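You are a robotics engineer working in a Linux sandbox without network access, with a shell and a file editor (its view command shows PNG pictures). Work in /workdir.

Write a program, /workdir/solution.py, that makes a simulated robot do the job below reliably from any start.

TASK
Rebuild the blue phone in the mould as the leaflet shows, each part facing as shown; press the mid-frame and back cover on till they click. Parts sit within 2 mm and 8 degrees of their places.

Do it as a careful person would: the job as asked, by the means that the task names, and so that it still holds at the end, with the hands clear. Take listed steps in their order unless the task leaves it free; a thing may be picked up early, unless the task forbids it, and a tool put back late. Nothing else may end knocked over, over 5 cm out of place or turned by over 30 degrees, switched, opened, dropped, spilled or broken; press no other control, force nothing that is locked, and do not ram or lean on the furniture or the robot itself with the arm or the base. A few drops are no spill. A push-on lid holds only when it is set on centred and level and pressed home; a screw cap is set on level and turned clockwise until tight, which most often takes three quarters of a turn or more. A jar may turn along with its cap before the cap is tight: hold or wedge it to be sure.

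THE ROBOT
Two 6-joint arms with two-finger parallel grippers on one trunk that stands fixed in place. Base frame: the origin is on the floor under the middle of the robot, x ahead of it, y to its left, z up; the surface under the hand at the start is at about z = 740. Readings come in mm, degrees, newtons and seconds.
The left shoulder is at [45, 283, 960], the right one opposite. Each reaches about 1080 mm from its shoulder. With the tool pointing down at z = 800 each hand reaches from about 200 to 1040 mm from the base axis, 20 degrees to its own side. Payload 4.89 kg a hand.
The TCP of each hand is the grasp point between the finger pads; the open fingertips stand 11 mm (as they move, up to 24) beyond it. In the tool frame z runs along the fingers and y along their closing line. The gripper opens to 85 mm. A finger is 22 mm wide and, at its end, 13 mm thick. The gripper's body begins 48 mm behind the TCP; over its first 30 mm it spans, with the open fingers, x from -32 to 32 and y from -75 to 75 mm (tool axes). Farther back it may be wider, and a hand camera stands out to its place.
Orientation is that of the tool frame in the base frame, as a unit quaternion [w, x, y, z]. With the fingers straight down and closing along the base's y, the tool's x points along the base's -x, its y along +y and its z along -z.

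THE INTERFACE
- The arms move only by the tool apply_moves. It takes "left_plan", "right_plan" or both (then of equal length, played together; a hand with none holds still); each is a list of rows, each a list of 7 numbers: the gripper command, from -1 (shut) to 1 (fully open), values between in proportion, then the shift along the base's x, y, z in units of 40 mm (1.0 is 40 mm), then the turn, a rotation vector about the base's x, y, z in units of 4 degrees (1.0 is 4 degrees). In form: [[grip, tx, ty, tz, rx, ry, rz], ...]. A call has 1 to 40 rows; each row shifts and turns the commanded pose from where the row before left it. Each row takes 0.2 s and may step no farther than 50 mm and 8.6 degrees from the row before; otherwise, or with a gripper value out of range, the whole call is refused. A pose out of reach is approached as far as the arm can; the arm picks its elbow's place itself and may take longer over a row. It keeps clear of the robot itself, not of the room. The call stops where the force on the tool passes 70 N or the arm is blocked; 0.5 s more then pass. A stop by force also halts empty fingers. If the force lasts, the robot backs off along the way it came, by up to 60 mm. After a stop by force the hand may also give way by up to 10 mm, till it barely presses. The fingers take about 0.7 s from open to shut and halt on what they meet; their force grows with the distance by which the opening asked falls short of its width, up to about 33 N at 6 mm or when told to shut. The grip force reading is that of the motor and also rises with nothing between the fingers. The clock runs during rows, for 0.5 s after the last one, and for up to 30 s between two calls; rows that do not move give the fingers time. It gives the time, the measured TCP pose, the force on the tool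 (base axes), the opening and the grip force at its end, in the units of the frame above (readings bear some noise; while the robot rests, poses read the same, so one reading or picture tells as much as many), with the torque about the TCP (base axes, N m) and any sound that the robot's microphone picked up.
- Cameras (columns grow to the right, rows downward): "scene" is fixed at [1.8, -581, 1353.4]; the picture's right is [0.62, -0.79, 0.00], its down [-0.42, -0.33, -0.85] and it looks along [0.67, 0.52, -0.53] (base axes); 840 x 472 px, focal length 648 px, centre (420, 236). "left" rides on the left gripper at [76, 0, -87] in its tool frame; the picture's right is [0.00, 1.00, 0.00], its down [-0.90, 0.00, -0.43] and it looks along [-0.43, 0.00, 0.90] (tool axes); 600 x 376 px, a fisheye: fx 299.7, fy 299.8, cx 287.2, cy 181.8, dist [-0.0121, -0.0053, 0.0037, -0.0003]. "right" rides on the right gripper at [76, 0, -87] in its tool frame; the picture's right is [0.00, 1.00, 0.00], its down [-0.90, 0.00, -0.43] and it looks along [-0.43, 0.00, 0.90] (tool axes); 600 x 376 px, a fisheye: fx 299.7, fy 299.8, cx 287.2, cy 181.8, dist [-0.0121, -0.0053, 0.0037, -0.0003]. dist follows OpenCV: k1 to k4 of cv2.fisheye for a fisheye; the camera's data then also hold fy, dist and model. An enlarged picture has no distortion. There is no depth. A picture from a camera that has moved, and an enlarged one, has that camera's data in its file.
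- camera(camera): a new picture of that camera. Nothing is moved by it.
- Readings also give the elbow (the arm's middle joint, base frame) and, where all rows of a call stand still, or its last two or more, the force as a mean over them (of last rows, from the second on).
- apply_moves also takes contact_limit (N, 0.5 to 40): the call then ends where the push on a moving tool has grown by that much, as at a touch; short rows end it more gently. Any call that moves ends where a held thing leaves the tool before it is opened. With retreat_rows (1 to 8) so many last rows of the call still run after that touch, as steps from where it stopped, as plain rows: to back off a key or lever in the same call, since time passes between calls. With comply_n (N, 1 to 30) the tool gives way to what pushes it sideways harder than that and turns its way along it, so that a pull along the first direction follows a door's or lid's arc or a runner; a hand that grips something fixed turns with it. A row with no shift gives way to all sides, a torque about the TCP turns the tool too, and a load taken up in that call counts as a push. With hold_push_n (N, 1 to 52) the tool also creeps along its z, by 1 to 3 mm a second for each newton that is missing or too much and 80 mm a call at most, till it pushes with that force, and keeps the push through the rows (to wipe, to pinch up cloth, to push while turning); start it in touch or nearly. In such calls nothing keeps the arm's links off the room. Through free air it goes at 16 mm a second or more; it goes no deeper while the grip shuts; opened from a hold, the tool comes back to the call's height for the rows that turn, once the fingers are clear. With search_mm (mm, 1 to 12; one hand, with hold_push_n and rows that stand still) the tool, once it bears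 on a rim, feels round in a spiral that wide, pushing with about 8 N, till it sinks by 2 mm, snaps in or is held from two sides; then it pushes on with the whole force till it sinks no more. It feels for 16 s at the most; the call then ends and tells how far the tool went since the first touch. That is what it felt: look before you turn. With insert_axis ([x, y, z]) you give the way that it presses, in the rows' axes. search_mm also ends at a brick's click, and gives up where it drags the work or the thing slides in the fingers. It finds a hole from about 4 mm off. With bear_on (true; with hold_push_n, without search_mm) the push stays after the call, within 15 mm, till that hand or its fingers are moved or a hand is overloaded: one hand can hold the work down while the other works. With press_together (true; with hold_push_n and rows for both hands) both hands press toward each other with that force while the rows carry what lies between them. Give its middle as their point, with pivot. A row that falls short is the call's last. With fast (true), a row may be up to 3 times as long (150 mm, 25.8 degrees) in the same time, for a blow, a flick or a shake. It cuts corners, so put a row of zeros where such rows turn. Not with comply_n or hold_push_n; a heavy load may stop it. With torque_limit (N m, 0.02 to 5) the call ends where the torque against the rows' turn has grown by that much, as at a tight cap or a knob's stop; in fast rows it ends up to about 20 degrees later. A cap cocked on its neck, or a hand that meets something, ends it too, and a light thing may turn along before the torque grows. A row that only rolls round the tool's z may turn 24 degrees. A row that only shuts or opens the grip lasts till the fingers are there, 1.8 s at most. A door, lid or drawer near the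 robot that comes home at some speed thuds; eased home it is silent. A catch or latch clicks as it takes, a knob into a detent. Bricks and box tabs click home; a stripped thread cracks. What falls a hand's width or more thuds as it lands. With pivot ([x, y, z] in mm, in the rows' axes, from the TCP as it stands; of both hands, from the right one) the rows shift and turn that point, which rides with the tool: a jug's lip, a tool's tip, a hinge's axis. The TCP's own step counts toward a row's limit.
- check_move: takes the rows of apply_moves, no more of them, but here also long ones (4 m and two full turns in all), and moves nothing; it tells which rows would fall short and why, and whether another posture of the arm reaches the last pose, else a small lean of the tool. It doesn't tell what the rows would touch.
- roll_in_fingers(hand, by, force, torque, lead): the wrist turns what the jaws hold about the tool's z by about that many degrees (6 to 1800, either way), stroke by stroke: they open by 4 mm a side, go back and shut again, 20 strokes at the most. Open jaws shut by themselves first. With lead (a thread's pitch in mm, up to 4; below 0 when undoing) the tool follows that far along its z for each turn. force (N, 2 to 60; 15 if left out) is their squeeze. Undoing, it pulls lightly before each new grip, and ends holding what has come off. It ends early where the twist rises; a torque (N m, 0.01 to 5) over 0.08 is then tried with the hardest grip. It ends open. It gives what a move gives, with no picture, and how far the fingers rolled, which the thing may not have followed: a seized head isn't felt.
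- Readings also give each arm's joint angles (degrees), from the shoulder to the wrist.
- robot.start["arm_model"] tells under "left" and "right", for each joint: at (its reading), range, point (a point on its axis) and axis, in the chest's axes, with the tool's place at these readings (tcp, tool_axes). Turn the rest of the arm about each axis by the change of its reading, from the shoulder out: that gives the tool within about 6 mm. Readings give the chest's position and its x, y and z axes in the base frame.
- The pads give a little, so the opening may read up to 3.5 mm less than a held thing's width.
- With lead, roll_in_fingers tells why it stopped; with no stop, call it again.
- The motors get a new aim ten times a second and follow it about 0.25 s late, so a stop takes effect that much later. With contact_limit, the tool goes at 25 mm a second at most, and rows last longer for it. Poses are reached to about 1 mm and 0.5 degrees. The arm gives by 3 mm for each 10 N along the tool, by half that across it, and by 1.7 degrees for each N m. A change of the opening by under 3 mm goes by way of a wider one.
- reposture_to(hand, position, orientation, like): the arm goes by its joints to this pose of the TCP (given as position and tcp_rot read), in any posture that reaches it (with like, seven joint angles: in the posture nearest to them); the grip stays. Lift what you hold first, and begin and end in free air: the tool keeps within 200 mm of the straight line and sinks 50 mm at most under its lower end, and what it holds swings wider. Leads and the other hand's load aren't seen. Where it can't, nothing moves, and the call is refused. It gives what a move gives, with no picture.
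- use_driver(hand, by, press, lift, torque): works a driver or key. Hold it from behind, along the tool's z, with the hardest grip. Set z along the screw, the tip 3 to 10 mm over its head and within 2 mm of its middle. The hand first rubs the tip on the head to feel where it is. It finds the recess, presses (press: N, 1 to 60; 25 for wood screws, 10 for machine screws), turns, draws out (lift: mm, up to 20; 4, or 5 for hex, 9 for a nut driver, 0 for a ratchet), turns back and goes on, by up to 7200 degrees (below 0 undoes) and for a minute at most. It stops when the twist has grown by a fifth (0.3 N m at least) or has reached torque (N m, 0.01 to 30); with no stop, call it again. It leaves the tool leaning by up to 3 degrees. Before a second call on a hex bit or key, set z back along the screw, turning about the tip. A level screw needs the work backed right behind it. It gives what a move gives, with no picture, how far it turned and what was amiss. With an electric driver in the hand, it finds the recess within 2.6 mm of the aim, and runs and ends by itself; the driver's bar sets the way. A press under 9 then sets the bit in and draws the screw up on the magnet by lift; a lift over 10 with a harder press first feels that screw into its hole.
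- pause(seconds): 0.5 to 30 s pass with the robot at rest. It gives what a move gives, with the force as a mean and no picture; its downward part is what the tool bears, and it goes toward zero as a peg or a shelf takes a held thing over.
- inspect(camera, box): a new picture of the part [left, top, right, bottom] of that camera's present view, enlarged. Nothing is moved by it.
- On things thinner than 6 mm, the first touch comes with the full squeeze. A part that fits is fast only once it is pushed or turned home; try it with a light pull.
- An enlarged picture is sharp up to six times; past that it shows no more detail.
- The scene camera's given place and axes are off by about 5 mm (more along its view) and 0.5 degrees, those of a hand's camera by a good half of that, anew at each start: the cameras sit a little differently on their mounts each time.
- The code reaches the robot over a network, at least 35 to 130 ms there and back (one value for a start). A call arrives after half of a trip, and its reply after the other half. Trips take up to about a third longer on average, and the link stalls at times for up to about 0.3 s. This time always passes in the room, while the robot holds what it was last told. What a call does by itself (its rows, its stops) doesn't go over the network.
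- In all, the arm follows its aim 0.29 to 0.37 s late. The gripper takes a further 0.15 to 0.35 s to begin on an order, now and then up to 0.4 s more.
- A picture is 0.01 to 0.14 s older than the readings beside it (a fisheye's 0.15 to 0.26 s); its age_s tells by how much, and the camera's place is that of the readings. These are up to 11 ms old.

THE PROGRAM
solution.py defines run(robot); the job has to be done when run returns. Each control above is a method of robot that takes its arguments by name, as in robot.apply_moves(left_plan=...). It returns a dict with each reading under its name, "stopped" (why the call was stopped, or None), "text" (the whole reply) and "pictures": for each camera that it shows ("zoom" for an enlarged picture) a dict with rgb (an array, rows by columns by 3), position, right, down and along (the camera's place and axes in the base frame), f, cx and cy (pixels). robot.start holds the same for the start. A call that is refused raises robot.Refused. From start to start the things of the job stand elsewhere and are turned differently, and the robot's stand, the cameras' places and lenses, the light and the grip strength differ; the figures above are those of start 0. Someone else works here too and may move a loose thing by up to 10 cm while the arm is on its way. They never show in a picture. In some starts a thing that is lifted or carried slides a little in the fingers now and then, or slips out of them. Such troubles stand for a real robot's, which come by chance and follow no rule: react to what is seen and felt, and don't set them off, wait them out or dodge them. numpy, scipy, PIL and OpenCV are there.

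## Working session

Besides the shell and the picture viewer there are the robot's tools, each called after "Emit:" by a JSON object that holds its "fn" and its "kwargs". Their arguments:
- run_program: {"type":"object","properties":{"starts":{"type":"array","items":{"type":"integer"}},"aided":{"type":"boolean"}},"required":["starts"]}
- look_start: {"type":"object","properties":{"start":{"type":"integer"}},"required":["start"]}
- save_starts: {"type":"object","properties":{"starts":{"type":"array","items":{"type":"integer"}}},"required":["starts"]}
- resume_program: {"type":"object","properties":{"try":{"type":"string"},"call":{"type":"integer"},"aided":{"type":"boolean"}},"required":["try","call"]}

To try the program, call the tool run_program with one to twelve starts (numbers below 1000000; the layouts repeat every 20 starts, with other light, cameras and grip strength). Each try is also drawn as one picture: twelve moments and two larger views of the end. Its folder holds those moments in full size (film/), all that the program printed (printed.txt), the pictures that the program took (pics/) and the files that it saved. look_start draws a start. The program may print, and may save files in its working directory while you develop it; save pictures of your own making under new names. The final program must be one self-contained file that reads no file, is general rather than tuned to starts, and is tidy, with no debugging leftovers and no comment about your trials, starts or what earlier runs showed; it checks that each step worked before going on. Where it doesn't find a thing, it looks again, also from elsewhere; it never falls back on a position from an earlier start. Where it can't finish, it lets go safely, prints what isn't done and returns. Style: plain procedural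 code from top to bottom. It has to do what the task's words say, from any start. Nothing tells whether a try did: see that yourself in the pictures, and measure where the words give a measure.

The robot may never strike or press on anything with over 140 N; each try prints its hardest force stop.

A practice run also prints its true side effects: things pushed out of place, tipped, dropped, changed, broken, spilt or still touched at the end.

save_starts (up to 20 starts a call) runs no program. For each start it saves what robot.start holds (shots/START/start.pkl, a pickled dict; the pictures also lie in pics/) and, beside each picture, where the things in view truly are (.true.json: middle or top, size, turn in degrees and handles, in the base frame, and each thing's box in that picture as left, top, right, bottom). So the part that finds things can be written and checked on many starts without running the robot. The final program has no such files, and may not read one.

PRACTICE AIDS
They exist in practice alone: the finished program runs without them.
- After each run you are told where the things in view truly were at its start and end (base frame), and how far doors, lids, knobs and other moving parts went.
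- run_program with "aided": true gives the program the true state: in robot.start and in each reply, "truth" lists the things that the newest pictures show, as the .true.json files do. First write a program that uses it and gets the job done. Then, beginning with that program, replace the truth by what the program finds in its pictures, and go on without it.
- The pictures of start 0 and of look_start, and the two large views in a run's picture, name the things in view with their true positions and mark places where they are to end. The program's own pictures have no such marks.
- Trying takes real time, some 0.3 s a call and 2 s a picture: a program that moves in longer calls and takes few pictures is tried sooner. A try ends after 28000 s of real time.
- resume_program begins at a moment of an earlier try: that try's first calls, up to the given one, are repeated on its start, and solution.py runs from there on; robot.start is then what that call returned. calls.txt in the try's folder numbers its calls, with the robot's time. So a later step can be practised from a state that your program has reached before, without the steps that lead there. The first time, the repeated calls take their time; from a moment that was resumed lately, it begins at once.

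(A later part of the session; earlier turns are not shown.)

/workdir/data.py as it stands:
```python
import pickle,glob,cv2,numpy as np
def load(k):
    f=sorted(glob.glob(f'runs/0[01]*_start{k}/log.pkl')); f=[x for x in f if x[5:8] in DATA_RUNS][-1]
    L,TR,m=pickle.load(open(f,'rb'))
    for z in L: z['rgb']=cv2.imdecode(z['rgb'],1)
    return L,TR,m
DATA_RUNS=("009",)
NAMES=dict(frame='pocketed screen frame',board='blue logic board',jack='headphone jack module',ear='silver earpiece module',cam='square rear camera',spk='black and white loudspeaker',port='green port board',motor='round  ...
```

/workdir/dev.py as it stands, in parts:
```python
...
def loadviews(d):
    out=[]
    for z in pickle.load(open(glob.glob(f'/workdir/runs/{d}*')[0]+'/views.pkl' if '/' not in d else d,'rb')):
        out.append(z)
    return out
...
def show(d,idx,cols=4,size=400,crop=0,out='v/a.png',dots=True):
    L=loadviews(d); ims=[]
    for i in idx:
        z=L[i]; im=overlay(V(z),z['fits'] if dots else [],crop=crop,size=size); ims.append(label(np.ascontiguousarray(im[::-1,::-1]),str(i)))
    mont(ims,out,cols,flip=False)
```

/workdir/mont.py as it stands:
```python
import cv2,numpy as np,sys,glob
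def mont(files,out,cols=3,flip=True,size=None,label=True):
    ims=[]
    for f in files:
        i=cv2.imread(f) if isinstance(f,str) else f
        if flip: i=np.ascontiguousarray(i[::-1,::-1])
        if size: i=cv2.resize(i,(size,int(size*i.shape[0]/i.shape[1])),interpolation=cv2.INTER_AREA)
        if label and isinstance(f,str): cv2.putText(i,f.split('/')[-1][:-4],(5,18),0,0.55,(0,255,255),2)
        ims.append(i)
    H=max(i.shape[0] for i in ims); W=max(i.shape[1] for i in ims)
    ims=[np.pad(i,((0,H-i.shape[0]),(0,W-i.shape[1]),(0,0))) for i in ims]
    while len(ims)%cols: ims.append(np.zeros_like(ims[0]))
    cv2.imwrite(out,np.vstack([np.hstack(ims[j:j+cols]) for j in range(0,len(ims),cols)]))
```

Emit:
{"fn": "run_program", "kwargs": {"starts": [33,40,41,42,43,44,45,46,47,48,49,50], "aided": true}}

```text
start 33: the program ran to its end; ended at 1058 s after 462 calls; force stops 0; side effects: none; picture: runs/034_start33/film.png
truly, at the start (base frame, mm): pocketed screen frame middle [369.0, -158.0, 745.0], turned -6.0 degrees; blue logic board middle [391.0, 56.0, 751.0], turned -129.0 degrees; headphone jack module middle [440.0, -241.0, 745.0], turned 5.0 degrees; silver earpiece module middle [444.0, 17.0, 742.0], turned 48.0 degrees; square rear camera middle [466.0, -82.0, 752.0], turned -133.0 degrees; black and white loudspeaker middle [532.0, -259.0, 745.0], turned -94.0 degrees; green port board middle [358.0, -339.0, 742.0], turned -99.0 degrees; round vibration motor middle [568.0, -315.0, 745.0], turned 0.0 degrees; yellow-banded battery middle [345.0, 167.0, 748.0], turned -132.0 degrees; small mid-frame middle [454.0, 236.0, 749.0], turned -174.0 degrees; blue back cover middle [578.0, 188.0, 750.0], turned -94.0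 degrees; leaflet middle [775.0, -59.0, 873.0], turned -88.0 degrees; orange narrow plug middle [427.0, 368.0, 743.0], turned -90.0 degrees; label feeder middle [411.0, -490.0, 777.0], turned -90.0 degrees; label middle [371.0, -490.0, 815.0], turned -90.0 degrees; orange wide plug middle [427.0, 432.0, 744.0], turned -90.0 degrees
truly, at the end (base frame, mm): pocketed screen frame middle [490.0, -50.0, 759.0], turned -90.0 degrees; blue logic board middle [518.0, -50.0, 761.0], turned -90.0 degrees; headphone jack module middle [539.0, -29.0, 761.0], turned -90.0 degrees; silver earpiece module middle [542.0, -50.0, 761.0], turned -90.0 degrees; square rear camera middle [540.0, -68.0, 762.0], turned -89.0 degrees; black and white loudspeaker middle [442.0, -33.0, 761.0], turned -90.0 degrees; green port board middle [443.0, -53.0, 761.0], turned -90.0 degrees; round vibration motor middle [440.0, -70.0, 761.0], turned -9.0 degrees; yellow-banded battery middle [478.0, -50.0, 761.0], turned -90.0 degrees; small mid-frame middle [490.0, -50.0, 762.0], turned -90.0 degrees; blue back cover middle [490.0, -50.0, 763.0], turned -90.0 degrees; label middle [371.0, -490.0, 815.0], turned -90.0 degrees; label feeder middle [411.0, -490.0, 777.0], turned -90.0 degrees; mailer left back ear middle [429.0, -690.0, 741.0], turned to 0.0 degrees (shut 90.0, open 0.0); white narrow plug middle [427.0, 498.0, 743.0], turned -90.0 degrees; mailer left inner wall middle [345.0, -618.0, 741.0], turned to 0.0 degrees (shut 90.0, open 0.0)
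truly, parts that move: mailer left back ear turns from 90 (shut) to 0 (open) degrees: 0 at the start, 0 to 0 on the way, 0 at the end; mailer left inner wall turns from 90 (shut) to 0 (open) degrees: 0 at the start, 0 to 0 on the way, 0 at the end; mailer left wall top turns from 90 (shut) to 0 (open) degrees: 0 at the start, 0 to 0 on the way, 0 at the end
The phone is rebuilt.
calls 462 views 171 cpu 339 MB 304

start 40: the program ran to its end; ended at 922 s after 455 calls; force stops 0; side effects: none; picture: runs/034_start40/film.png
truly, at the start (base frame, mm): pocketed screen frame middle [700.0, 294.0, 745.0], turned 162.0 degrees; blue logic board middle [532.0, -53.0, 748.0], turned 0.0 degrees; headphone jack module middle [468.0, -280.0, 742.0], turned 58.0 degrees; silver earpiece module middle [591.0, 70.0, 742.0], turned 90.0 degrees; square rear camera middle [682.0, -152.0, 746.0], turned 133.0 degrees; black and white loudspeaker middle [445.0, -71.0, 742.0], turned 173.0 degrees; green port board middle [437.0, 14.0, 742.0], turned 116.0 degrees; round vibration motor middle [519.0, 56.0, 742.0], turned 88.0 degrees; yellow-banded battery middle [611.0, -63.0, 749.0], turned -117.0 degrees; small mid-frame middle [579.0, 273.0, 749.0], turned -157.0 degrees; blue back cover middle [698.0, 85.0, 750.0], turned -158.0 degrees; label middle [471.0, -440.0, 815.0], turned -90.0 degrees; leaflet middle [886.0, -17.0, 873.0], turned -94.0 degrees; orange narrow plug middle [527.0, 418.0, 743.0], turned -90.0 degrees; label feeder middle [511.0, -440.0, 777.0], turned -90.0 degrees; orange wide plug middle [527.0, 482.0, 744.0], turned -90.0 degrees
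truly, at the end (base frame, mm): pocketed screen frame middle [590.0, 0.0, 759.0], turned -90.0 degrees; blue logic board middle [618.0, 0.0, 761.0], turned -90.0 degrees; headphone jack module middle [639.0, 20.0, 761.0], turned -90.0 degrees; silver earpiece module middle [641.0, 0.0, 761.0], turned -90.0 degrees; square rear camera middle [640.0, -19.0, 762.0], turned -89.0 degrees; black and white loudspeaker middle [542.0, 17.0, 761.0], turned -90.0 degrees; green port board middle [543.0, -2.0, 761.0], turned -90.0 degrees; round vibration motor middle [539.0, -19.0, 761.0], turned 22.0 degrees; yellow-banded battery middle [577.0, 0.0, 761.0], turned -90.0 degrees; small mid-frame middle [590.0, 0.0, 762.0], turned -90.0 degrees; blue back cover middle [590.0, 0.0, 763.0], turned -90.0 degrees; label middle [471.0, -440.0, 815.0], turned -90.0 degrees; mailer left wall top middle [445.0, -600.0, 741.0], turned to 0.0 degrees (shut 90.0, open 0.0); mailer left inner wall middle [445.0, -568.0, 741.0], turned to 0.0 degrees (shut 90.0, open 0.0); mailer left outer wall middle [445.0, -632.0, 741.0], turned to -0.0 degrees (shut 90.0, open 0.0); mailer left back ear middle [529.0, -640.0, 741.0], turned to 0.0 degrees (shut 90.0, open 0.0)
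truly, parts that move: mailer left wall top turns from 90 (shut) to 0 (open) degrees: 0 at the start, 0 to 0 on the way, 0 at the end; mailer left inner wall turns from 90 (shut) to 0 (open) degrees: 0 at the start, 0 to 0 on the way, 0 at the end; mailer left outer wall turns from 90 (shut) to 0 (open) degrees: -0 at the start, -0 to -0 on the way, -0 at the end; mailer left back ear turns from 90 (shut) to 0 (open) degrees: 0 at the start, 0 to 0 on the way, 0 at the end
The phone is rebuilt.
calls 455 views 180 cpu 231 MB 281

start 41: the program ran to its end; ended at 1014 s after 461 calls; force stops 0; side effects: none; picture: runs/034_start41/film.png
truly, at the start (base frame, mm): pocketed screen frame middle [403.0, 238.0, 754.0], turned -79.0 degrees; blue logic board middle [617.0, -191.0, 742.0], turned -41.0 degrees; headphone jack module middle [425.0, 173.0, 744.0], turned 15.0 degrees; silver earpiece module middle [542.0, 32.0, 742.0], turned -163.0 degrees; square rear camera middle [648.0, 78.0, 743.0], turned 15.0 degrees; black and white loudspeaker middle [408.0, -34.0, 745.0], turned 121.0 degrees; green port board middle [367.0, -82.0, 742.0], turned 154.0 degrees; round vibration motor middle [468.0, 143.0, 751.0], turned -139.0 degrees; yellow-banded battery middle [581.0, 92.0, 750.0], turned 126.0 degrees; small mid-frame middle [403.0, 407.0, 745.0], turned 135.0 degrees; blue back cover middle [542.0, 301.0, 753.0], turned 1.0 degrees; wiring chart middle [774.0, 740.0, 873.0], turned -90.0 degrees; orange narrow plug middle [427.0, 518.0, 743.0], turned -90.0 degrees; orange wide plug middle [427.0, 582.0, 744.0], turned -90.0 degrees; leaflet middle [786.0, 100.0, 873.0], turned -90.0 degrees; white narrow plug middle [427.0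, 648.0, 743.0], turned -90.0 degrees
truly, at the end (base frame, mm): pocketed screen frame middle [490.0, 100.0, 759.0], turned -90.0 degrees; blue logic board middle [518.0, 100.0, 761.0], turned -90.0 degrees; headphone jack module middle [539.0, 121.0, 761.0], turned -90.0 degrees; silver earpiece module middle [542.0, 100.0, 761.0], turned -89.0 degrees; square rear camera middle [541.0, 81.0, 762.0], turned -90.0 degrees; black and white loudspeaker middle [442.0, 117.0, 761.0], turned 90.0 degrees; round vibration motor middle [440.0, 80.0, 761.0], turned -75.0 degrees; yellow-banded battery middle [478.0, 100.0, 761.0], turned -90.0 degrees; small mid-frame middle [490.0, 100.0, 762.0], turned -90.0 degrees; blue back cover middle [490.0, 100.0, 763.0], turned -90.0 degrees; orange wide plug middle [427.0, 582.0, 744.0], turned -90.0 degrees; white narrow plug middle [427.0, 648.0, 743.0], turned -90.0 degrees; mailer back wall middle [431.0, -655.0, 741.0], turned to -0.0 degrees (shut 90.0, open 0.0); mailer left back ear middle [429.0, -540.0, 741.0], turned to 0.0 degrees (shut 90.0, open 0.0); mailer left lid wing middle [515.0, -552.0, 741.0], turned to 0.0 degrees (shut 90.0, open 0.0); orange narrow plug middle [427.0, 518.0, 743.0], turned -90.0 degrees
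truly, parts that move: mailer back wall turns from 90 (shut) to 0 (open) degrees: -0 at the start, -0 to -0 on the way, -0 at the end; mailer left back ear turns from 90 (shut) to 0 (open) degrees: 0 at the start, 0 to 0 on the way, 0 at the end; mailer left lid wing turns from 90 (shut) to 0 (open) degrees: 0 at the start, 0 to 0 on the way, 0 at the end; mailer lid turns from 90 (shut) to 0 (open) degrees: -0 at the start, -0 to -0 on the way, -0 at the end
The phone is rebuilt.
calls 461 views 173 cpu 248 MB 283

start 42: the program ran to its end; ended at 883 s after 400 calls; force stops 0; side effects: none; picture: runs/034_start42/film.png
truly, at the start (base frame, mm): pocketed screen frame middle [473.0, 130.0, 751.0], turned -53.0 degrees; blue logic board middle [630.0, 1.0, 751.0], turned -21.0 degrees; headphone jack module middle [674.0, 154.0, 745.0], turned 63.0 degrees; silver earpiece module middle [752.0, -70.0, 742.0], turned 159.0 degrees; square rear camera middle [741.0, -177.0, 743.0], turned -38.0 degrees; black and white loudspeaker middle [729.0, -115.0, 742.0], turned 142.0 degrees; green port board middle [734.0, 86.0, 742.0], turned -10.0 degrees; round vibration motor middle [647.0, -181.0, 745.0], turned -40.0 degrees; yellow-banded battery middle [603.0, 294.0, 745.0], turned 148.0 degrees; small mid-frame middle [464.0, 327.0, 745.0], turned -93.0 degrees; blue back cover middle [737.0, 227.0, 750.0], turned 178.0 degrees; orange narrow plug middle [527.0, 468.0, 743.0], turned -90.0 degrees; orange wide plug middle [527.0, 532.0, 744.0], turned -90.0 degrees; orange test lead middle [421.0, 500.0, 742.0]; label middle [471.0, -390.0, 815.0], turned -90.0 degrees; leaflet middle [888.0, 52.0, 873.0], turned -89.0 degrees
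truly, at the end (base frame, mm): pocketed screen frame middle [590.0, 50.0, 759.0], turned -90.0 degrees; blue logic board middle [618.0, 50.0, 761.0], turned -91.0 degrees; headphone jack module middle [640.0, 70.0, 761.0], turned -88.0 degrees; silver earpiece module middle [642.0, 50.0, 761.0], turned -90.0 degrees; square rear camera middle [640.0, 31.0, 762.0], turned -90.0 degrees; black and white loudspeaker middle [543.0, 67.0, 761.0], turned -90.0 degrees; green port board middle [543.0, 47.0, 761.0], turned -89.0 degrees; yellow-banded battery middle [578.0, 50.0, 761.0], turned -90.0 degrees; small mid-frame middle [590.0, 50.0, 762.0], turned -90.0 degrees; blue back cover middle [590.0, 50.0, 763.0], turned -90.0 degrees; mailer left outer wall middle [445.0, -582.0, 741.0], turned to -0.0 degrees (shut 90.0, open 0.0); mailer left wall top middle [445.0, -550.0, 741.0], turned to 0.0 degrees (shut 90.0, open 0.0); label middle [471.0, -390.0, 815.0], turned -90.0 degrees; white narrow plug middle [527.0, 598.0, 743.0], turned -90.0 degrees; mailer left back ear middle [529.0, -590.0, 741.0], turned to 0.0 degrees (shut 90.0, open 0.0); mailer left inner wall middle [445.0, -518.0, 741.0], turned to 0.0 degrees (shut 90.0, open 0.0)
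truly, parts that move: mailer left outer wall turns from 90 (shut) to 0 (open) degrees: -0 at the start, -0 to -0 on the way, -0 at the end; mailer left wall top turns from 90 (shut) to 0 (open) degrees: 0 at the start, 0 to 0 on the way, 0 at the end; mailer left back ear turns from 90 (shut) to 0 (open) degrees: 0 at the start, 0 to 0 on the way, 0 at the end; mailer left inner wall turns from 90 (shut) to 0 (open) degrees: 0 at the start, 0 to 0 on the way, 0 at the end
The phone is rebuilt.
calls 400 views 154 cpu 208 MB 281

start 43: the program ran to its end; ended at 938 s after 407 calls; force stops 0; side effects: none; picture: runs/034_start43/film.png
truly, at the start (base frame, mm): pocketed screen frame middle [488.0, 279.0, 749.0], turned 57.0 degrees; blue logic board middle [408.0, 33.0, 742.0], turned 14.0 degrees; headphone jack module middle [393.0, -186.0, 742.0], turned 12.0 degrees; silver earpiece module middle [652.0, -306.0, 742.0], turned 88.0 degrees; square rear camera middle [723.0, -42.0, 743.0], turned -129.0 degrees; black and white loudspeaker middle [722.0, 2.0, 742.0], turned -27.0 degrees; green port board middle [705.0, -208.0, 742.0], turned 99.0 degrees; round vibration motor middle [418.0, -157.0, 742.0], turned 83.0 degrees; yellow-banded battery middle [676.0, 241.0, 745.0], turned -131.0 degrees; small mid-frame middle [658.0, -2.0, 743.0], turned 0.0 degrees; blue back cover middle [566.0, 102.0, 754.0], turned 19.0 degrees; label middle [421.0, -440.0, 815.0], turned -90.0 degrees; label feeder middle [461.0, -440.0, 777.0], turned -90.0 degrees; orange narrow plug middle [477.0, 418.0, 743.0], turned -90.0 degrees; orange wide plug middle [477.0, 482.0, 744.0], turned -90.0 degrees; leaflet middle [846.0, 23.0, 873.0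], turned -91.0 degrees
truly, at the end (base frame, mm): pocketed screen frame middle [540.0, 0.0, 759.0], turned -90.0 degrees; blue logic board middle [568.0, 0.0, 761.0], turned -90.0 degrees; headphone jack module middle [590.0, 20.0, 761.0], turned -92.0 degrees; silver earpiece module middle [592.0, 0.0, 761.0], turned 90.0 degrees; square rear camera middle [590.0, -19.0, 762.0], turned -92.0 degrees; black and white loudspeaker middle [493.0, 17.0, 761.0], turned 90.0 degrees; green port board middle [493.0, -3.0, 761.0], turned -90.0 degrees; round vibration motor middle [490.0, -20.0, 761.0], turned 105.0 degrees; yellow-banded battery middle [528.0, 0.0, 761.0], turned -90.0 degrees; small mid-frame middle [540.0, 0.0, 762.0], turned -90.0 degrees; blue back cover middle [540.0, 0.0, 763.0], turned -90.0 degrees; label middle [421.0, -440.0, 815.0], turned -90.0 degrees; mailer left back ear middle [479.0, -640.0, 741.0], turned to 0.0 degrees (shut 90.0, open 0.0); mailer left wall top middle [395.0, -600.0, 741.0], turned to 0.0 degrees (shut 90.0, open 0.0); white narrow plug middle [477.0, 548.0, 743.0], turned -90.0 degrees; mailer left outer wall middle [395.0, -632.0, 741.0], turned to -0.0 degrees (shut 90.0, open 0.0)
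truly, parts that move: mailer left back ear turns from 90 (shut) to 0 (open) degrees: 0 at the start, 0 to 0 on the way, 0 at the end; mailer left wall top turns from 90 (shut) to 0 (open) degrees: 0 at the start, 0 to 0 on the way, 0 at the end; mailer left inner wall turns from 90 (shut) to 0 (open) degrees: 0 at the start, 0 to 0 on the way, 0 at the end; mailer left outer wall turns from 90 (shut) to 0 (open) degrees: -0 at the start, -0 to -0 on the way, -0 at the end
The phone is rebuilt.
calls 407 views 154 cpu 225 MB 283

start 44: the program ran to its end; ended at 941 s after 438 calls; force stops 0; side effects: none; picture: runs/034_start44/film.png
truly, at the start (base frame, mm): pocketed screen frame middle [399.0, -92.0, 743.0], turned -14.0 degrees; blue logic board middle [423.0, -275.0, 742.0], turned 153.0 degrees; headphone jack module middle [618.0, -223.0, 745.0], turned 114.0 degrees; silver earpiece module middle [405.0, -210.0, 742.0], turned -153.0 degrees; square rear camera middle [517.0, -164.0, 746.0], turned -65.0 degrees; black and white loudspeaker middle [710.0, -177.0, 742.0], turned 117.0 degrees; green port board middle [417.0, 33.0, 742.0], turned -141.0 degrees; round vibration motor middle [556.0, -197.0, 745.0], turned -1.0 degrees; yellow-banded battery middle [652.0, 173.0, 753.0], turned -109.0 degrees; small mid-frame middle [494.0, 225.0, 753.0], turned 101.0 degrees; blue back cover middle [635.0, -88.0, 750.0], turned 68.0 degrees; label middle [421.0, -440.0, 815.0], turned -90.0 degrees; label feeder middle [461.0, -440.0, 777.0], turned -90.0 degrees; orange narrow plug middle [477.0, 418.0, 743.0], turned -90.0 degrees; mailer left inner wall middle [395.0, -568.0, 741.0], turned to 0.0 degrees (shut 90.0,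 open 0.0); leaflet middle [841.0, -13.0, 873.0], turned -91.0 degrees
truly, at the end (base frame, mm): pocketed screen frame middle [540.0, 0.0, 759.0], turned -90.0 degrees; blue logic board middle [568.0, 0.0, 761.0], turned -90.0 degrees; headphone jack module middle [589.0, 20.0, 761.0], turned -90.0 degrees; silver earpiece module middle [592.0, 0.0, 761.0], turned -90.0 degrees; square rear camera middle [590.0, -19.0, 762.0], turned -90.0 degrees; black and white loudspeaker middle [492.0, 18.0, 761.0], turned 90.0 degrees; green port board middle [492.0, -2.0, 761.0], turned -90.0 degrees; round vibration motor middle [489.0, -19.0, 761.0], turned 8.0 degrees; yellow-banded battery middle [527.0, 1.0, 761.0], turned -90.0 degrees; small mid-frame middle [540.0, 0.0, 762.0], turned -90.0 degrees; blue back cover middle [540.0, 0.0, 763.0], turned -90.0 degrees; label middle [421.0, -440.0, 815.0], turned -90.0 degrees; white narrow plug middle [477.0, 548.0, 743.0], turned -90.0 degrees; mailer left back ear middle [479.0, -640.0, 741.0], turned to 0.0 degrees (shut 90.0, open 0.0); mailer left wall top middle [395.0, -600.0, 741.0], turned to 0.0 degrees (shut 90.0, open 0.0); mailer left inner wall middle [395.0, -568.0, 741.0], turned to 0.0 degrees (shut 90.0, open 0.0)
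truly, parts that move: mailer left inner wall turns from 90 (shut) to 0 (open) degrees: 0 at the start, 0 to 0 on the way, 0 at the end; mailer left back ear turns from 90 (shut) to 0 (open) degrees: 0 at the start, 0 to 0 on the way, 0 at the end; mailer left wall top turns from 90 (shut) to 0 (open) degrees: 0 at the start, 0 to 0 on the way, 0 at the end; mailer left outer wall turns from 90 (shut) to 0 (open) degrees: -0 at the start, -0 to -0 on the way, -0 at the end; mailer left lid wing turns from 90 (shut) to 0 (open) degrees: 0 at the start, 0 to 0 on the way, 0 at the end
The phone is rebuilt.
calls 438 views 164 cpu 233 MB 280

start 45: the program ran to its end; ended at 1040 s after 437 calls; force stops 0; side effects: none; picture: runs/034_start45/film.png
truly, at the start (base frame, mm): pocketed screen frame middle [443.0, 103.0, 749.0], turned -57.0 degrees; blue logic board middle [398.0, 3.0, 742.0], turned -8.0 degrees; headphone jack module middle [567.0, 19.0, 751.0], turned 122.0 degrees; silver earpiece module middle [689.0, -60.0, 742.0], turned -57.0 degrees; square rear camera middle [540.0, -87.0, 746.0], turned -86.0 degrees; black and white loudspeaker middle [505.0, -92.0, 745.0], turned -147.0 degrees; green port board middle [627.0, -61.0, 745.0], turned 110.0 degrees; round vibration motor middle [655.0, 7.0, 742.0], turned 76.0 degrees; yellow-banded battery middle [676.0, 326.0, 744.0], turned 75.0 degrees; small mid-frame middle [422.0, 239.0, 750.0], turned -99.0 degrees; blue back cover middle [614.0, 147.0, 752.0], turned -158.0 degrees; label feeder middle [461.0, -390.0, 777.0], turned -90.0 degrees; label middle [421.0, -390.0, 815.0], turned -90.0 degrees; leaflet middle [830.0, 38.0, 873.0], turned -93.0 degrees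; orange narrow plug middle [477.0, 468.0, 743.0], turned -90.0 degrees; orange wide plug middle [477.0, 532.0, 744.0], turned -90.0 degrees
truly, at the end (base frame, mm): pocketed screen frame middle [540.0, 50.0, 759.0], turned -90.0 degrees; blue logic board middle [568.0, 50.0, 761.0], turned -90.0 degrees; headphone jack module middle [590.0, 70.0, 761.0], turned -90.0 degrees; silver earpiece module middle [592.0, 50.0, 761.0], turned -90.0 degrees; square rear camera middle [590.0, 31.0, 762.0], turned -91.0 degrees; black and white loudspeaker middle [493.0, 68.0, 761.0], turned -91.0 degrees; green port board middle [493.0, 48.0, 761.0], turned -90.0 degrees; yellow-banded battery middle [528.0, 50.0, 761.0], turned -90.0 degrees; small mid-frame middle [540.0, 50.0, 762.0], turned -90.0 degrees; blue back cover middle [540.0, 50.0, 763.0], turned -90.0 degrees; white narrow plug middle [477.0, 598.0, 743.0], turned -90.0 degrees; mailer left back ear middle [479.0, -590.0, 741.0], turned to 0.0 degrees (shut 90.0, open 0.0); mailer left outer wall middle [395.0, -582.0, 741.0], turned to -0.0 degrees (shut 90.0, open 0.0); orange wide plug middle [477.0, 532.0, 744.0], turned -90.0 degrees; label middle [421.0, -390.0, 815.0], turned -90.0 degrees; mailer left wall top middle [395.0, -550.0, 741.0], turned to 0.0 degrees (shut 90.0, open 0.0)
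truly, parts that move: mailer left back ear turns from 90 (shut) to 0 (open) degrees: 0 at the start, 0 to 0 on the way, 0 at the end; mailer left outer wall turns from 90 (shut) to 0 (open) degrees: -0 at the start, -0 to -0 on the way, -0 at the end; mailer left wall top turns from 90 (shut) to 0 (open) degrees: 0 at the start, 0 to 0 on the way, 0 at the end; mailer left inner wall turns from 90 (shut) to 0 (open) degrees: 0 at the start, 0 to 0 on the way, 0 at the end
The phone is rebuilt.
calls 437 views 157 cpu 273 MB 285

start 46: the program ran to its end; ended at 971 s after 452 calls; force stops 0; side effects: none; picture: runs/034_start46/film.png
truly, at the start (base frame, mm): pocketed screen frame middle [698.0, -17.0, 748.0], turned -177.0 degrees; blue logic board middle [580.0, -76.0, 744.0], turned -24.0 degrees; headphone jack module middle [463.0, -293.0, 742.0], turned 47.0 degrees; silver earpiece module middle [591.0, -196.0, 745.0], turned 81.0 degrees; square rear camera middle [679.0, -213.0, 746.0], turned -116.0 degrees; black and white loudspeaker middle [458.0, -57.0, 742.0], turned 5.0 degrees; green port board middle [690.0, -308.0, 742.0], turned -29.0 degrees; round vibration motor middle [592.0, -141.0, 745.0], turned 52.0 degrees; yellow-banded battery middle [712.0, 87.0, 752.0], turned 74.0 degrees; small mid-frame middle [482.0, 214.0, 749.0], turned 10.0 degrees; blue back cover middle [481.0, 102.0, 750.0], turned -93.0 degrees; label middle [471.0, -440.0, 815.0], turned -90.0 degrees; label feeder middle [511.0, -440.0, 777.0], turned -90.0 degrees; leaflet middle [862.0, -69.0, 873.0], turned -92.0 degrees; orange narrow plug middle [527.0, 418.0, 743.0], turned -90.0 degrees; mailer left inner wall middle [445.0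, -568.0, 741.0], turned to 0.0 degrees (shut 90.0, open 0.0)
truly, at the end (base frame, mm): pocketed screen frame middle [590.0, 0.0, 759.0], turned -90.0 degrees; blue logic board middle [618.0, 1.0, 761.0], turned -90.0 degrees; headphone jack module middle [640.0, 21.0, 761.0], turned -89.0 degrees; silver earpiece module middle [642.0, 1.0, 761.0], turned 90.0 degrees; square rear camera middle [640.0, -18.0, 762.0], turned -90.0 degrees; black and white loudspeaker middle [543.0, 18.0, 761.0], turned 90.0 degrees; green port board middle [543.0, -2.0, 761.0], turned -90.0 degrees; round vibration motor middle [539.0, -20.0, 761.0], turned 136.0 degrees; yellow-banded battery middle [578.0, 0.0, 761.0], turned -90.0 degrees; small mid-frame middle [590.0, 0.0, 762.0], turned -90.0 degrees; blue back cover middle [590.0, 0.0, 763.0], turned -90.0 degrees; label middle [471.0, -440.0, 815.0], turned -90.0 degrees; mailer left wall top middle [445.0, -600.0, 741.0], turned to 0.0 degrees (shut 90.0, open 0.0); mailer left inner wall middle [445.0, -568.0, 741.0], turned to 0.0 degrees (shut 90.0, open 0.0); mailer left outer wall middle [445.0, -632.0, 741.0], turned to -0.0 degrees (shut 90.0, open 0.0); mailer left back ear middle [529.0, -640.0, 741.0], turned to 0.0 degrees (shut 90.0, open 0.0)
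truly, parts that move: mailer left inner wall turns from 90 (shut) to 0 (open) degrees: 0 at the start, 0 to 0 on the way, 0 at the end; mailer left wall top turns from 90 (shut) to 0 (open) degrees: 0 at the start, 0 to 0 on the way, 0 at the end; mailer left outer wall turns from 90 (shut) to 0 (open) degrees: -0 at the start, -0 to -0 on the way, -0 at the end; mailer left back ear turns from 90 (shut) to 0 (open) degrees: 0 at the start, 0 to 0 on the way, 0 at the end
The phone is rebuilt.
calls 452 views 171 cpu 237 MB 283

start 47: the program ran to its end; ended at 949 s after 446 calls; force stops 0; side effects: none; picture: runs/034_start47/film.png
truly, at the start (base frame, mm): pocketed screen frame middle [381.0, 196.0, 753.0], turned -47.0 degrees; blue logic board middle [334.0, 95.0, 742.0], turned -23.0 degrees; headphone jack module middle [349.0, 15.0, 742.0], turned 37.0 degrees; silver earpiece module middle [637.0, -29.0, 742.0], turned -125.0 degrees; square rear camera middle [372.0, 93.0, 743.0], turned 45.0 degrees; black and white loudspeaker middle [637.0, -159.0, 742.0], turned -128.0 degrees; green port board middle [439.0, -73.0, 745.0], turned -134.0 degrees; round vibration motor middle [503.0, 134.0, 751.0], turned -142.0 degrees; yellow-banded battery middle [601.0, 307.0, 750.0], turned 103.0 degrees; small mid-frame middle [442.0, 341.0, 752.0], turned -56.0 degrees; blue back cover middle [609.0, 129.0, 749.0], turned 29.0 degrees; orange narrow plug middle [427.0, 518.0, 743.0], turned -90.0 degrees; leaflet middle [786.0, 100.0, 873.0], turned -90.0 degrees; orange wide plug middle [427.0, 582.0, 744.0], turned -90.0 degrees; label middle [371.0, -340.0, 815.0], turned -90.0 degrees; label feeder middle [411.0, -340.0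, 777.0], turned -90.0 degrees
truly, at the end (base frame, mm): pocketed screen frame middle [490.0, 101.0, 759.0], turned -90.0 degrees; blue logic board middle [518.0, 101.0, 761.0], turned -90.0 degrees; headphone jack module middle [540.0, 121.0, 761.0], turned -90.0 degrees; silver earpiece module middle [542.0, 101.0, 761.0], turned -91.0 degrees; square rear camera middle [540.0, 82.0, 762.0], turned -90.0 degrees; black and white loudspeaker middle [442.0, 118.0, 761.0], turned -90.0 degrees; green port board middle [442.0, 98.0, 761.0], turned -90.0 degrees; round vibration motor middle [439.0, 81.0, 761.0], turned 16.0 degrees; yellow-banded battery middle [478.0, 101.0, 761.0], turned -90.0 degrees; small mid-frame middle [490.0, 101.0, 762.0], turned -90.0 degrees; blue back cover middle [490.0, 101.0, 763.0], turned -90.0 degrees; orange wide plug middle [427.0, 582.0, 744.0], turned -90.0 degrees; white narrow plug middle [427.0, 648.0, 743.0], turned -90.0 degrees; mailer back wall middle [431.0, -655.0, 741.0], turned to -0.0 degrees (shut 90.0, open 0.0); mailer left back ear middle [429.0, -540.0, 741.0], turned to 0.0 degrees (shut 90.0, open 0.0); orange narrow plug middle [427.0, 518.0, 743.0], turned -90.0 degrees
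truly, parts that move: mailer back wall turns from 90 (shut) to 0 (open) degrees: -0 at the start, -0 to -0 on the way, -0 at the end; mailer left back ear turns from 90 (shut) to 0 (open) degrees: 0 at the start, 0 to 0 on the way, 0 at the end; mailer left lid wing turns from 90 (shut) to 0 (open) degrees: 0 at the start, 0 to 0 on the way, 0 at the end; mailer lid turns from 90 (shut) to 0 (open) degrees: -0 at the start, -0 to -0 on the way, -0 at the end
The phone is rebuilt.
calls 446 views 169 cpu 240 MB 281

start 48: the program ran to its end; ended at 1107 s after 391 calls; force stops 0; side effects: none; picture: runs/034_start48/film.png
truly, at the start (base frame, mm): pocketed screen frame middle [390.0, -51.0, 748.0], turned 135.0 degrees; blue logic board middle [485.0, 113.0, 742.0], turned -2.0 degrees; headphone jack module middle [667.0, -113.0, 742.0], turned -15.0 degrees; silver earpiece module middle [389.0, 55.0, 742.0], turned 147.0 degrees; square rear camera middle [526.0, -122.0, 746.0], turned -25.0 degrees; black and white loudspeaker middle [686.0, -158.0, 742.0], turned 37.0 degrees; green port board middle [484.0, -182.0, 749.0], turned 36.0 degrees; round vibration motor middle [522.0, 215.0, 745.0], turned -42.0 degrees; yellow-banded battery middle [603.0, 107.0, 744.0], turned 175.0 degrees; small mid-frame middle [400.0, 355.0, 745.0], turned -4.0 degrees; blue back cover middle [545.0, 361.0, 744.0], turned 96.0 degrees; leaflet middle [769.0, 126.0, 873.0], turned -90.0 degrees; label feeder middle [411.0, -390.0, 777.0], turned -90.0 degrees; orange narrow plug middle [427.0, 468.0, 743.0], turned -90.0 degrees; label middle [371.0, -390.0, 815.0], turned -90.0 degrees; orange wide plug middle [427.0, 532.0, 744.0], turned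 -90.0 degrees
truly, at the end (base frame, mm): pocketed screen frame middle [490.0, 50.0, 759.0], turned -90.0 degrees; blue logic board middle [518.0, 50.0, 761.0], turned -90.0 degrees; headphone jack module middle [745.0, -126.0, 742.0], turned -15.0 degrees; silver earpiece module middle [541.0, 50.0, 761.0], turned 91.0 degrees; square rear camera middle [540.0, 31.0, 762.0], turned -91.0 degrees; black and white loudspeaker middle [686.0, -158.0, 742.0], turned 37.0 degrees; green port board middle [484.0, -182.0, 749.0], turned 36.0 degrees; round vibration motor middle [522.0, 215.0, 745.0], turned -42.0 degrees; yellow-banded battery middle [603.0, 107.0, 744.0], turned 175.0 degrees; small mid-frame middle [400.0, 355.0, 745.0], turned -4.0 degrees; blue back cover middle [545.0, 361.0, 744.0], turned 96.0 degrees; mailer left back ear middle [429.0, -590.0, 741.0], turned to 0.0 degrees (shut 90.0, open 0.0); white narrow plug middle [427.0, 598.0, 743.0], turned -90.0 degrees; mailer left lid wing middle [515.0, -602.0, 741.0], turned to 0.0 degrees (shut 90.0, open 0.0); orange wide plug middle [427.0, 532.0, 744.0], turned -90.0 degrees; label middle [371.0, -390.0, 815.0], turned -90.0 degrees
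truly, parts that move: mailer left back ear turns from 90 (shut) to 0 (open) degrees: 0 at the start, 0 to 0 on the way, 0 at the end; mailer left lid wing turns from 90 (shut) to 0 (open) degrees: 0 at the start, 0 to 0 on the way, 0 at the end; mailer left outer wall turns from 90 (shut) to 0 (open) degrees: -0 at the start, -0 to -0 on the way, -0 at the end; mailer back wall turns from 90 (shut) to 0 (open) degrees: -0 at the start, -0 to -0 on the way, -0 at the end; mailer left inner wall turns from 90 (shut) to 0 (open) degrees: 0 at the start, 0 to 0 on the way, 0 at the end; mailer left wall top turns from 90 (shut) to 0 (open) degrees: 0 at the start, 0 to 0 on the way, 0 at the end
Stopped: the jack was not found. Not done: jack, motor, port board, speaker, battery, mid-frame, back cover
calls 391 views 160 cpu 416 MB 283

start 49: the program ran to its end; ended at 832 s after 383 calls; force stops 0; side effects: none; picture: runs/034_start49/film.png
truly, at the start (base frame, mm): pocketed screen frame middle [405.0, 313.0, 743.0], turned -113.0 degrees; blue logic board middle [487.0, -169.0, 752.0], turned 36.0 degrees; headphone jack module middle [633.0, -189.0, 742.0], turned 0.0 degrees; silver earpiece module middle [401.0, -281.0, 742.0], turned 113.0 degrees; square rear camera middle [588.0, -156.0, 746.0], turned -43.0 degrees; black and white loudspeaker middle [645.0, -14.0, 742.0], turned -50.0 degrees; green port board middle [350.0, -194.0, 742.0], turned 126.0 degrees; round vibration motor middle [545.0, -140.0, 745.0], turned -45.0 degrees; yellow-banded battery middle [600.0, 78.0, 749.0], turned 178.0 degrees; small mid-frame middle [343.0, 99.0, 745.0], turned -173.0 degrees; blue back cover middle [468.0, 107.0, 753.0],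 turned -74.0 degrees; leaflet middle [774.0, -76.0, 873.0], turned -91.0 degrees; label feeder middle [411.0, -440.0, 777.0], turned -90.0 degrees; label middle [371.0, -440.0, 815.0], turned -90.0 degrees; orange narrow plug middle [427.0, 418.0, 743.0], turned -90.0 degrees; orange wide plug middle [427.0, 482.0, 744.0], turned -90.0 degrees
truly, at the end (base frame, mm): pocketed screen frame middle [490.0, 0.0, 759.0], turned -90.0 degrees; blue logic board middle [518.0, 1.0, 761.0], turned -90.0 degrees; headphone jack module middle [539.0, 20.0, 761.0], turned -90.0 degrees; silver earpiece module middle [541.0, 1.0, 761.0], turned -89.0 degrees; square rear camera middle [540.0, -18.0, 762.0], turned -91.0 degrees; black and white loudspeaker middle [443.0, 18.0, 761.0], turned 90.0 degrees; green port board middle [443.0, -2.0, 761.0], turned -90.0 degrees; round vibration motor middle [439.0, -20.0, 761.0], turned -15.0 degrees; yellow-banded battery middle [477.0, 0.0, 761.0], turned -90.0 degrees; small mid-frame middle [490.0, 0.0, 762.0], turned -90.0 degrees; blue back cover middle [490.0, 0.0, 763.0], turned -90.0 degrees; label middle [371.0, -440.0, 815.0], turned -90.0 degrees; white narrow plug middle [427.0, 548.0, 743.0], turned -90.0 degrees; mailer left back ear middle [429.0, -640.0, 741.0], turned to 0.0 degrees (shut 90.0, open 0.0); label feeder middle [411.0, -440.0, 777.0], turned -90.0 degrees; mailer left lid wing middle [515.0, -652.0, 741.0], turned to 0.0 degrees (shut 90.0, open 0.0)
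truly, parts that move: mailer left back ear turns from 90 (shut) to 0 (open) degrees: 0 at the start, 0 to 0 on the way, 0 at the end; mailer left lid wing turns from 90 (shut) to 0 (open) degrees: 0 at the start, 0 to 0 on the way, 0 at the end; mailer left wall top turns from 90 (shut) to 0 (open) degrees: 0 at the start, 0 to 0 on the way, 0 at the end; mailer left inner wall turns from 90 (shut) to 0 (open) degrees: 0 at the start, 0 to 0 on the way, 0 at the end
The phone is rebuilt.
calls 383 views 149 cpu 204 MB 251

start 50: the program ran to its end; ended at 1149 s after 507 calls; force stops 0; side effects: none; picture: runs/034_start50/film.png
truly, at the start (base frame, mm): pocketed screen frame middle [503.0, -38.0, 750.0], turned 90.0 degrees; blue logic board middle [672.0, -117.0, 742.0], turned -32.0 degrees; headphone jack module middle [459.0, -154.0, 742.0], turned 65.0 degrees; silver earpiece module middle [668.0, -60.0, 742.0], turned -57.0 degrees; square rear camera middle [524.0, -161.0, 743.0], turned 44.0 degrees; black and white loudspeaker middle [680.0, -208.0, 742.0], turned -16.0 degrees; green port board middle [558.0, 44.0, 745.0], turned 72.0 degrees; round vibration motor middle [588.0, -41.0, 742.0], turned -29.0 degrees; yellow-banded battery middle [401.0, 132.0, 748.0], turned -19.0 degrees; small mid-frame middle [520.0, 175.0, 745.0], turned 89.0 degrees; blue back cover middle [662.0, 114.0, 752.0], turned -166.0 degrees; leaflet middle [831.0, -160.0, 873.0], turned -91.0 degrees; orange narrow plug middle [477.0, 318.0, 743.0], turned -90.0 degrees; label middle [421.0, -540.0, 815.0], turned -90.0 degrees; label feeder middle [461.0, -540.0, 777.0], turned -90.0 degrees; orange wide plug middle [477.0, 382.0,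 744.0], turned -90.0 degrees
truly, at the end (base frame, mm): pocketed screen frame middle [540.0, -100.0, 759.0], turned -90.0 degrees; blue logic board middle [568.0, -100.0, 761.0], turned -90.0 degrees; headphone jack module middle [590.0, -79.0, 761.0], turned -90.0 degrees; silver earpiece module middle [592.0, -101.0, 761.0], turned 90.0 degrees; square rear camera middle [590.0, -119.0, 762.0], turned -90.0 degrees; black and white loudspeaker middle [493.0, -82.0, 761.0], turned 89.0 degrees; green port board middle [492.0, -103.0, 761.0], turned -90.0 degrees; yellow-banded battery middle [528.0, -100.0, 761.0], turned -90.0 degrees; small mid-frame middle [540.0, -100.0, 762.0], turned -90.0 degrees; blue back cover middle [540.0, -100.0, 763.0], turned -90.0 degrees; label middle [421.0, -540.0, 815.0], turned -90.0 degrees; label feeder middle [461.0, -540.0, 777.0], turned -90.0 degrees; mailer left inner wall middle [395.0, -668.0, 741.0], turned to 0.0 degrees (shut 90.0, open 0.0); mailer left wall top middle [395.0, -700.0, 741.0], turned to 0.0 degrees (shut 90.0, open 0.0); mailer left back ear middle [479.0, -740.0, 741.0], turned to 0.0 degrees (shut 90.0, open 0.0); mailer left outer wall middle [395.0, -732.0, 741.0], turned to -0.0 degrees (shut 90.0, open 0.0)
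truly, parts that move: mailer left inner wall turns from 90 (shut) to 0 (open) degrees: 0 at the start, 0 to 0 on the way, 0 at the end; mailer left wall top turns from 90 (shut) to 0 (open) degrees: 0 at the start, 0 to 0 on the way, 0 at the end; mailer left outer wall turns from 90 (shut) to 0 (open) degrees: -0 at the start, -0 to -0 on the way, -0 at the end; mailer left back ear turns from 90 (shut) to 0 (open) degrees: 0 at the start, 0 to 0 on the way, 0 at the end
The phone is rebuilt.
calls 507 views 183 cpu 323 MB 279
```

```bash
cd /workdir; python summ.py 034 | cut -c1-520; grep -n "jack" runs/034_start48/log.txt | cut -c1-190 | head -24; python -c "
from dev import *
L=loadviews('034_start48'); print([(i,z['by'],z['call']) for i,z in enumerate(L) if 80<i<100])"
```

```text
034_start33 ~mot ~mot ~mot ~mot ~mot ~mot ~mot ~mot ~mot ~mot ~mot | camer(aside) NOGRASP DRAG@129 | camer(aside) unk | scree 5 | logic c 3 | camer 2 | earpi ind unk | earpi 4 | jack ind unk | jack 2 | motor ind unk | motor 3 | port 5 | speak 2 | batte 2 | mid-f 3 snap | back 3 snap => The phone is rebuilt. calls 462 views 171 cpu 339 MB 304

034_start40 | batte(aside) | logic(aside) | scree c 5 | logic 4 | camer DRAG@190 ~cam ~cam | camer 5 | earpi 4 | jack 7 | motor c 8 | port 4 | speak c 7 | batte 8 | mid-f 6 snap | back 6 snap => The phone is rebuilt. calls 455 views 180 cpu 231 MB 281

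034_start41 | motor(aside) | batte(aside) | scree 4 | logic 2 | camer 7 | earpi ind unk | earpi 2 | jack ind unk | jack 3 | motor 6 | port APPR@314 MISS@315 ~por ~por | port 2 | speak 4 | batte c 9 | mid-f 3 snap | back 7 snap => The phone is rebuilt. calls 461 views 173 cpu 248 MB 283

034_start42 | logic(aside) | scree 4 | logic APPR@148 MISS@149 ~log ~log | logic 3 | camer 2 ?[camera] | earpi 3 ?[camera] | jack 5 | motor 2 ?[camera] | port 4 ?[camera] | speak 3 | batte 2 | mid-f 5 snap | back 2 snap => The phone is rebuilt. calls 400 views 154 cpu 208 MB 281

034_start43 | back(aside) | scree 8 | logic 2 | camer 4 | earpi 3 | jack 2 ?[camera] | motor 4 | port APPR@264 MISS@265 ~por ~por | port 2 | speak 2 | batte 3 | mid-f ind DRAG@342 | mid-f ind DRAG@353 | mid-f 3 snap | back 2 snap => The phone is rebuilt. calls 407 views 154 cpu 225 MB 283

034_start44 | back(aside) SLIP@90 unk | back(aside) | scree DRAG@142 | scree c 3 | logic 2 | camer 2 | earpi 4 | jack unk | jack 2 | motor 4 | port 6 | speak 2 | batte 5 | mid-f 4 snap | back c 4 ?[back cover] ?[back cover] | back 2 snap => The phone is rebuilt. calls 438 views 164 cpu 233 MB 280

034_start45 | back(aside) | jack(aside) NOGRASP DRAG@105 | jack(aside) | scree(aside) | scree NOGRASP DRAG@173 | scree ind DRAG@184 | scree 2 | logic 6 | camer 2 | earpi 2 | jack unk | jack 2 | motor 2 | port 2 | speak 4 | batte 2 | mid-f 3 snap | back 2 snap => The phone is rebuilt. calls 437 views 157 cpu 273 MB 285

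034_start46 | scree(aside) SLIP@92 | scree(aside) | scree DRAG@144 | scree 6 | logic c 4 | camer c 2 | earpi 6 ?[earpiece] ?[earpiece] | earpi nudge DRAG@255 | jack 2 | motor MISS@288 | motor 6 | port 3 | speak 3 ?[camera] | batte 6 | mid-f 5 snap | back 5 snap => The phone is rebuilt. calls 452 views 171 cpu 237 MB 283

034_start47 | motor(aside) | back(aside) SLIP@110 ~bac ~bac | back(aside) | scree 2 | logic SLIP@190 BRING0@190 | logic 5 | camer 4 | earpi 5 | jack 5 | motor c 6 | port 3 | speak 5 | batte 7 | mid-f 2 snap | back 2 snap => The phone is rebuilt. calls 446 views 169 cpu 240 MB 281

034_start48 | logic(aside) APPR@98 MISS@99 | scree(aside) | scree NOGRASP DRAG@150 | scree 7 | logic ind unk SLIP@193 ~log ~log | logic 3 | camer c 6 | earpi 3 | jack APPR@278 MISS@279 ~jac ~jac ~jac ~jac ~jac ~jac ~jac ~jac ~jac ~jac ~jac ~jac ~jac ~jac ~jac ~jac ~jac ~jac ~jac ~jac ~jac ~jac ~jac ~jac ~jac ~jac => Stopped: the jack was not found. Not done: jack, motor, port board, speaker, battery, mid- calls 391 views 160 cpu 416 MB 283

034_start49 | scree 2 | logic APPR@126 MISS@127 ~log ~log | logic 2 | camer 2 | earpi 3 | jack 2 | motor 3 | port 3 | speak SLIP@267 BRING0@267 ~spe ~spe | speak 2 | batte 3 | mid-f 3 snap | back 10 snap => The phone is rebuilt. calls 383 views 149 cpu 204 MB 251

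034_start50 ~mot ~mot ~mot | scree(aside) | scree 2 | logic 6 | camer ind unk | camer 4 | earpi 2 | jack ind DRAG@236 | jack 6 | motor ind SLIP@274 MISS@277 ~mot | motor ind unk ~mot ~mot | motor ind unk | motor c 3 | port unk | port 4 | speak unk | speak c 2 | batte 6 ?[port board] | mid-f 8 snap | back 5 snap => The phone is rebuilt. calls 507 views 183 cpu 323 MB 279

46:[86] sightings jack [40] [[670.0, -113.0, 743.0], [689.0, -152.0, 744.0], [628.0, 125.0, 743.0]]
47:[90]   recognise v 41 jack s0.78 c0.90 [ 667.96 -112.61  741.1 ] yaw -14.8 tilt 0.3 ([667.0, -113.0, 742.0], -15.0, 0)
48:[90] find jack [ 667.89 -112.54  742.12] yaw -14.8 tilt 0.0 ([667.0, -113.0, 742.0], -15.0, 0) cpu 133
254:[275] ==== move_part jack True clock 701.2
255:[275]       dev off_seat jack side 231.77 h -18.95..-18.95 [183.49 127.9  -18.95   0.     0.    74.99]
256:[275] choose_grasp right jack ('width 12.9 pitch 0.0 slide 4.9 rise 0.0 bite 4.2 length 7.5 grounded 1.0 cramp 0.0 leaflet 0.5 flush 1.0 cost 6.7', 'direct', 'wrist -31 lean 0')
258:[278]     hover v 108 jack s0.00 c0.05 [ 0.    0.05  0.   -0.    0.   -0.  ] ([745.0, -126.0, 742.0], -15.0, 0)
260:[279] pick jack None 17.92500000000004 17.7 0.0
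261:[283]   recognise v 109 jack s0.05 c0.22 [679.88 -89.12 750.97] yaw -66.1 tilt 27.9 ([745.0, -126.0, 742.0], -15.0, 0)
262:[283]   recognise v 109 jack s0.49 c0.23 [681.03 -85.04 751.47] yaw 91.2 tilt 115.7 ([745.0, -126.0, 742.0], -15.0, 0)
263:[285] sightings jack [40, 180] [[690.0, -35.0, 743.0], [691.0, -59.0, 739.0], [692.0, -166.0, 739.0]]
264:[289]   recognise v 112 jack s0.19 c0.24 [696.19 -40.1  730.44] yaw 1.9 tilt 25.1 ([745.0, -126.0, 742.0], -15.0, 0)
265:[289]   recognise v 112 jack s0.36 c0.35 [705.76 -34.06 719.71] yaw 4.2 tilt 130.0 ([745.0, -126.0, 742.0], -15.0, 0)
266:[293]   recognise v 114 jack s0.30 c0.17 [709.54 -74.76 722.41] yaw -93.5 tilt 65.6 ([745.0, -126.0, 742.0], -15.0, 0)
267:[293]   recognise v 114 jack s0.32 c0.39 [706.62 -52.33 753.01] yaw 114.3 tilt 147.9 ([745.0, -126.0, 742.0], -15.0, 0)
268:[297]   recognise v 116 jack s0.24 c0.38 [ 684.43 -159.21  739.56] yaw -50.7 tilt 29.5 ([745.0, -126.0, 742.0], -15.0, 0)
269:[297]   recognise v 116 jack s0.20 c0.48 [ 685.01 -155.82  728.11] yaw -58.0 tilt 90.8 ([745.0, -126.0, 742.0], -15.0, 0)
270:[315] sightings jack [40, 180] [[424.0, 331.0, 747.0], [491.0, -272.0, 744.0], [330.0, 370.0, 744.0]]
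271:[320]   recognise v 126 jack s0.33 c0.26 [427.58 338.3  739.46] yaw -29.4 tilt 65.2 ([745.0, -126.0, 742.0], -15.0, 0)
272:[320]   recognise v 126 jack s0.31 c0.32 [425.8  346.06 748.42] yaw -123.5 tilt 112.9 ([745.0, -126.0, 742.0], -15.0, 0)
273:[325]   recognise v 128 jack s0.31 c0.32 [ 506.24 -272.48  743.  ] yaw -1.4 tilt 67.1 ([745.0, -126.0, 742.0], -15.0, 0)
274:[325]   recognise v 128 jack s0.25 c0.44 [ 499.91 -272.32  745.65] yaw 148.1 tilt 91.7 ([745.0, -126.0, 742.0], -15.0, 0)
275:[330]   recognise v 130 jack s0.33 c0.15 [339.58 376.6  698.84] yaw -60.8 tilt 70.7 ([745.0, -126.0, 742.0], -15.0, 0)
276:[330]   recognise v 130 jack s0.17 c0.32 [337.55 377.7  691.17] yaw 3.6 tilt 121.1 ([745.0, -126.0, 742.0], -15.0, 0)
[(81, 'hover', 208), (82, 'pick', 212), (83, 'pick', 214), (84, 'bring_to_seat', 216), (85, 'bring_to_seat', 218), (86, 'bring_to_seat', 220), (87, 'view_from', 224), (88, 'view_from', 226), (89, 'hover', 230), (90, 'pick', 234), (91, 'pick', 236), (92, 'bring_to_seat', 238), (93, 'bring_to_seat', 240), (94, 'bring_to_seat', 242), (95, 'bring_to_seat', 244), (96, 'bring_to_seat', 246), (97, 'bring_to_seat', 248), (98, 'view_from', 252), (99, 'view_from', 254)]
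```

```bash
cd /workdir && python -c "
from dev import *
show('034_start48',[111,9,10,11,12,13,14,15],4,400,dots=False)
L=loadviews('034_start48'); print([(i,L[i]['point']) for i in [111]+list(range(9,17))])"; python -c "
import json,glob
for f in sorted(glob.glob('/workdir/shots/*/pics/*scene*.true.json'))[:20]:
    t=json.load(open(f)); t=t if isinstance(t,list) else t.get('things')
    print(f.split('/')[3],[(x['centre'],x['size'],x['yaw'],x.get('tilt')) for x in t if x['name']=='leaflet'],[(x['centre']) for x in t if 'mould' in x['name']])
"
```

```text
[(111, array([ 667.89, -112.54,  742.12])), (9, array([ 401.02, -235.45,  744.  ])), (10, array([ 586.02, -234.53,  744.  ])), (11, array([585.08, -44.53, 744.  ])), (12, array([400.08, -45.45, 744.  ])), (13, array([399.14, 144.55, 744.  ])), (14, array([584.14, 145.46, 744.  ])), (15, array([583.2 , 335.46, 744.  ])), (16, array([398.2 , 334.55, 744.  ]))]
0 [] []
1 [([786.0, 100.0, 873.0], [420.0, 193.0, 265.0], -90.0, 0)] []
10 [([831.0, -160.0, 873.0], [420.0, 193.0, 265.0], -91.0, 0)] []
11 [([837.0, 21.0, 873.0], [420.0, 193.0, 265.0], -93.0, 0)] []
12 [([792.0, -22.0, 873.0], [420.0, 193.0, 265.0], -89.0, 0)] []
13 [([775.0, -59.0, 873.0], [420.0, 193.0, 265.0], -88.0, 0)] []
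14 [([776.0, 0.0, 873.0], [420.0, 193.0, 265.0], -91.0, 0)] []
15 [([842.0, -56.0, 873.0], [420.0, 193.0, 265.0], -91.0, 0)] []
16 [([768.0, -103.0, 873.0], [420.0, 193.0, 265.0], -87.0, 0)] []
17 [([782.0, -79.0, 873.0], [420.0, 193.0, 265.0], -90.0, 0)] []
18 [([786.0, -48.0, 873.0], [420.0, 193.0, 265.0], -86.0, 0)] []
19 [([786.0, 8.0, 873.0], [420.0, 193.0, 265.0], -91.0, 0)] []
2 [] []
3 [] []
4 [([841.0, -14.0, 873.0], [420.0, 193.0, 265.0], -91.0, 0)] []
5 [([830.0, 38.0, 873.0], [420.0, 193.0, 265.0], -93.0, 0)] []
6 [] []
7 [([786.0, 100.0, 873.0], [420.0, 193.0, 265.0], -90.0, 0)] []
8 [([769.0, 126.0, 873.0], [420.0, 193.0, 265.0], -90.0, 0)] []
9 [([774.0, -76.0, 873.0], [420.0, 193.0, 265.0], -91.0, 0)] []
```

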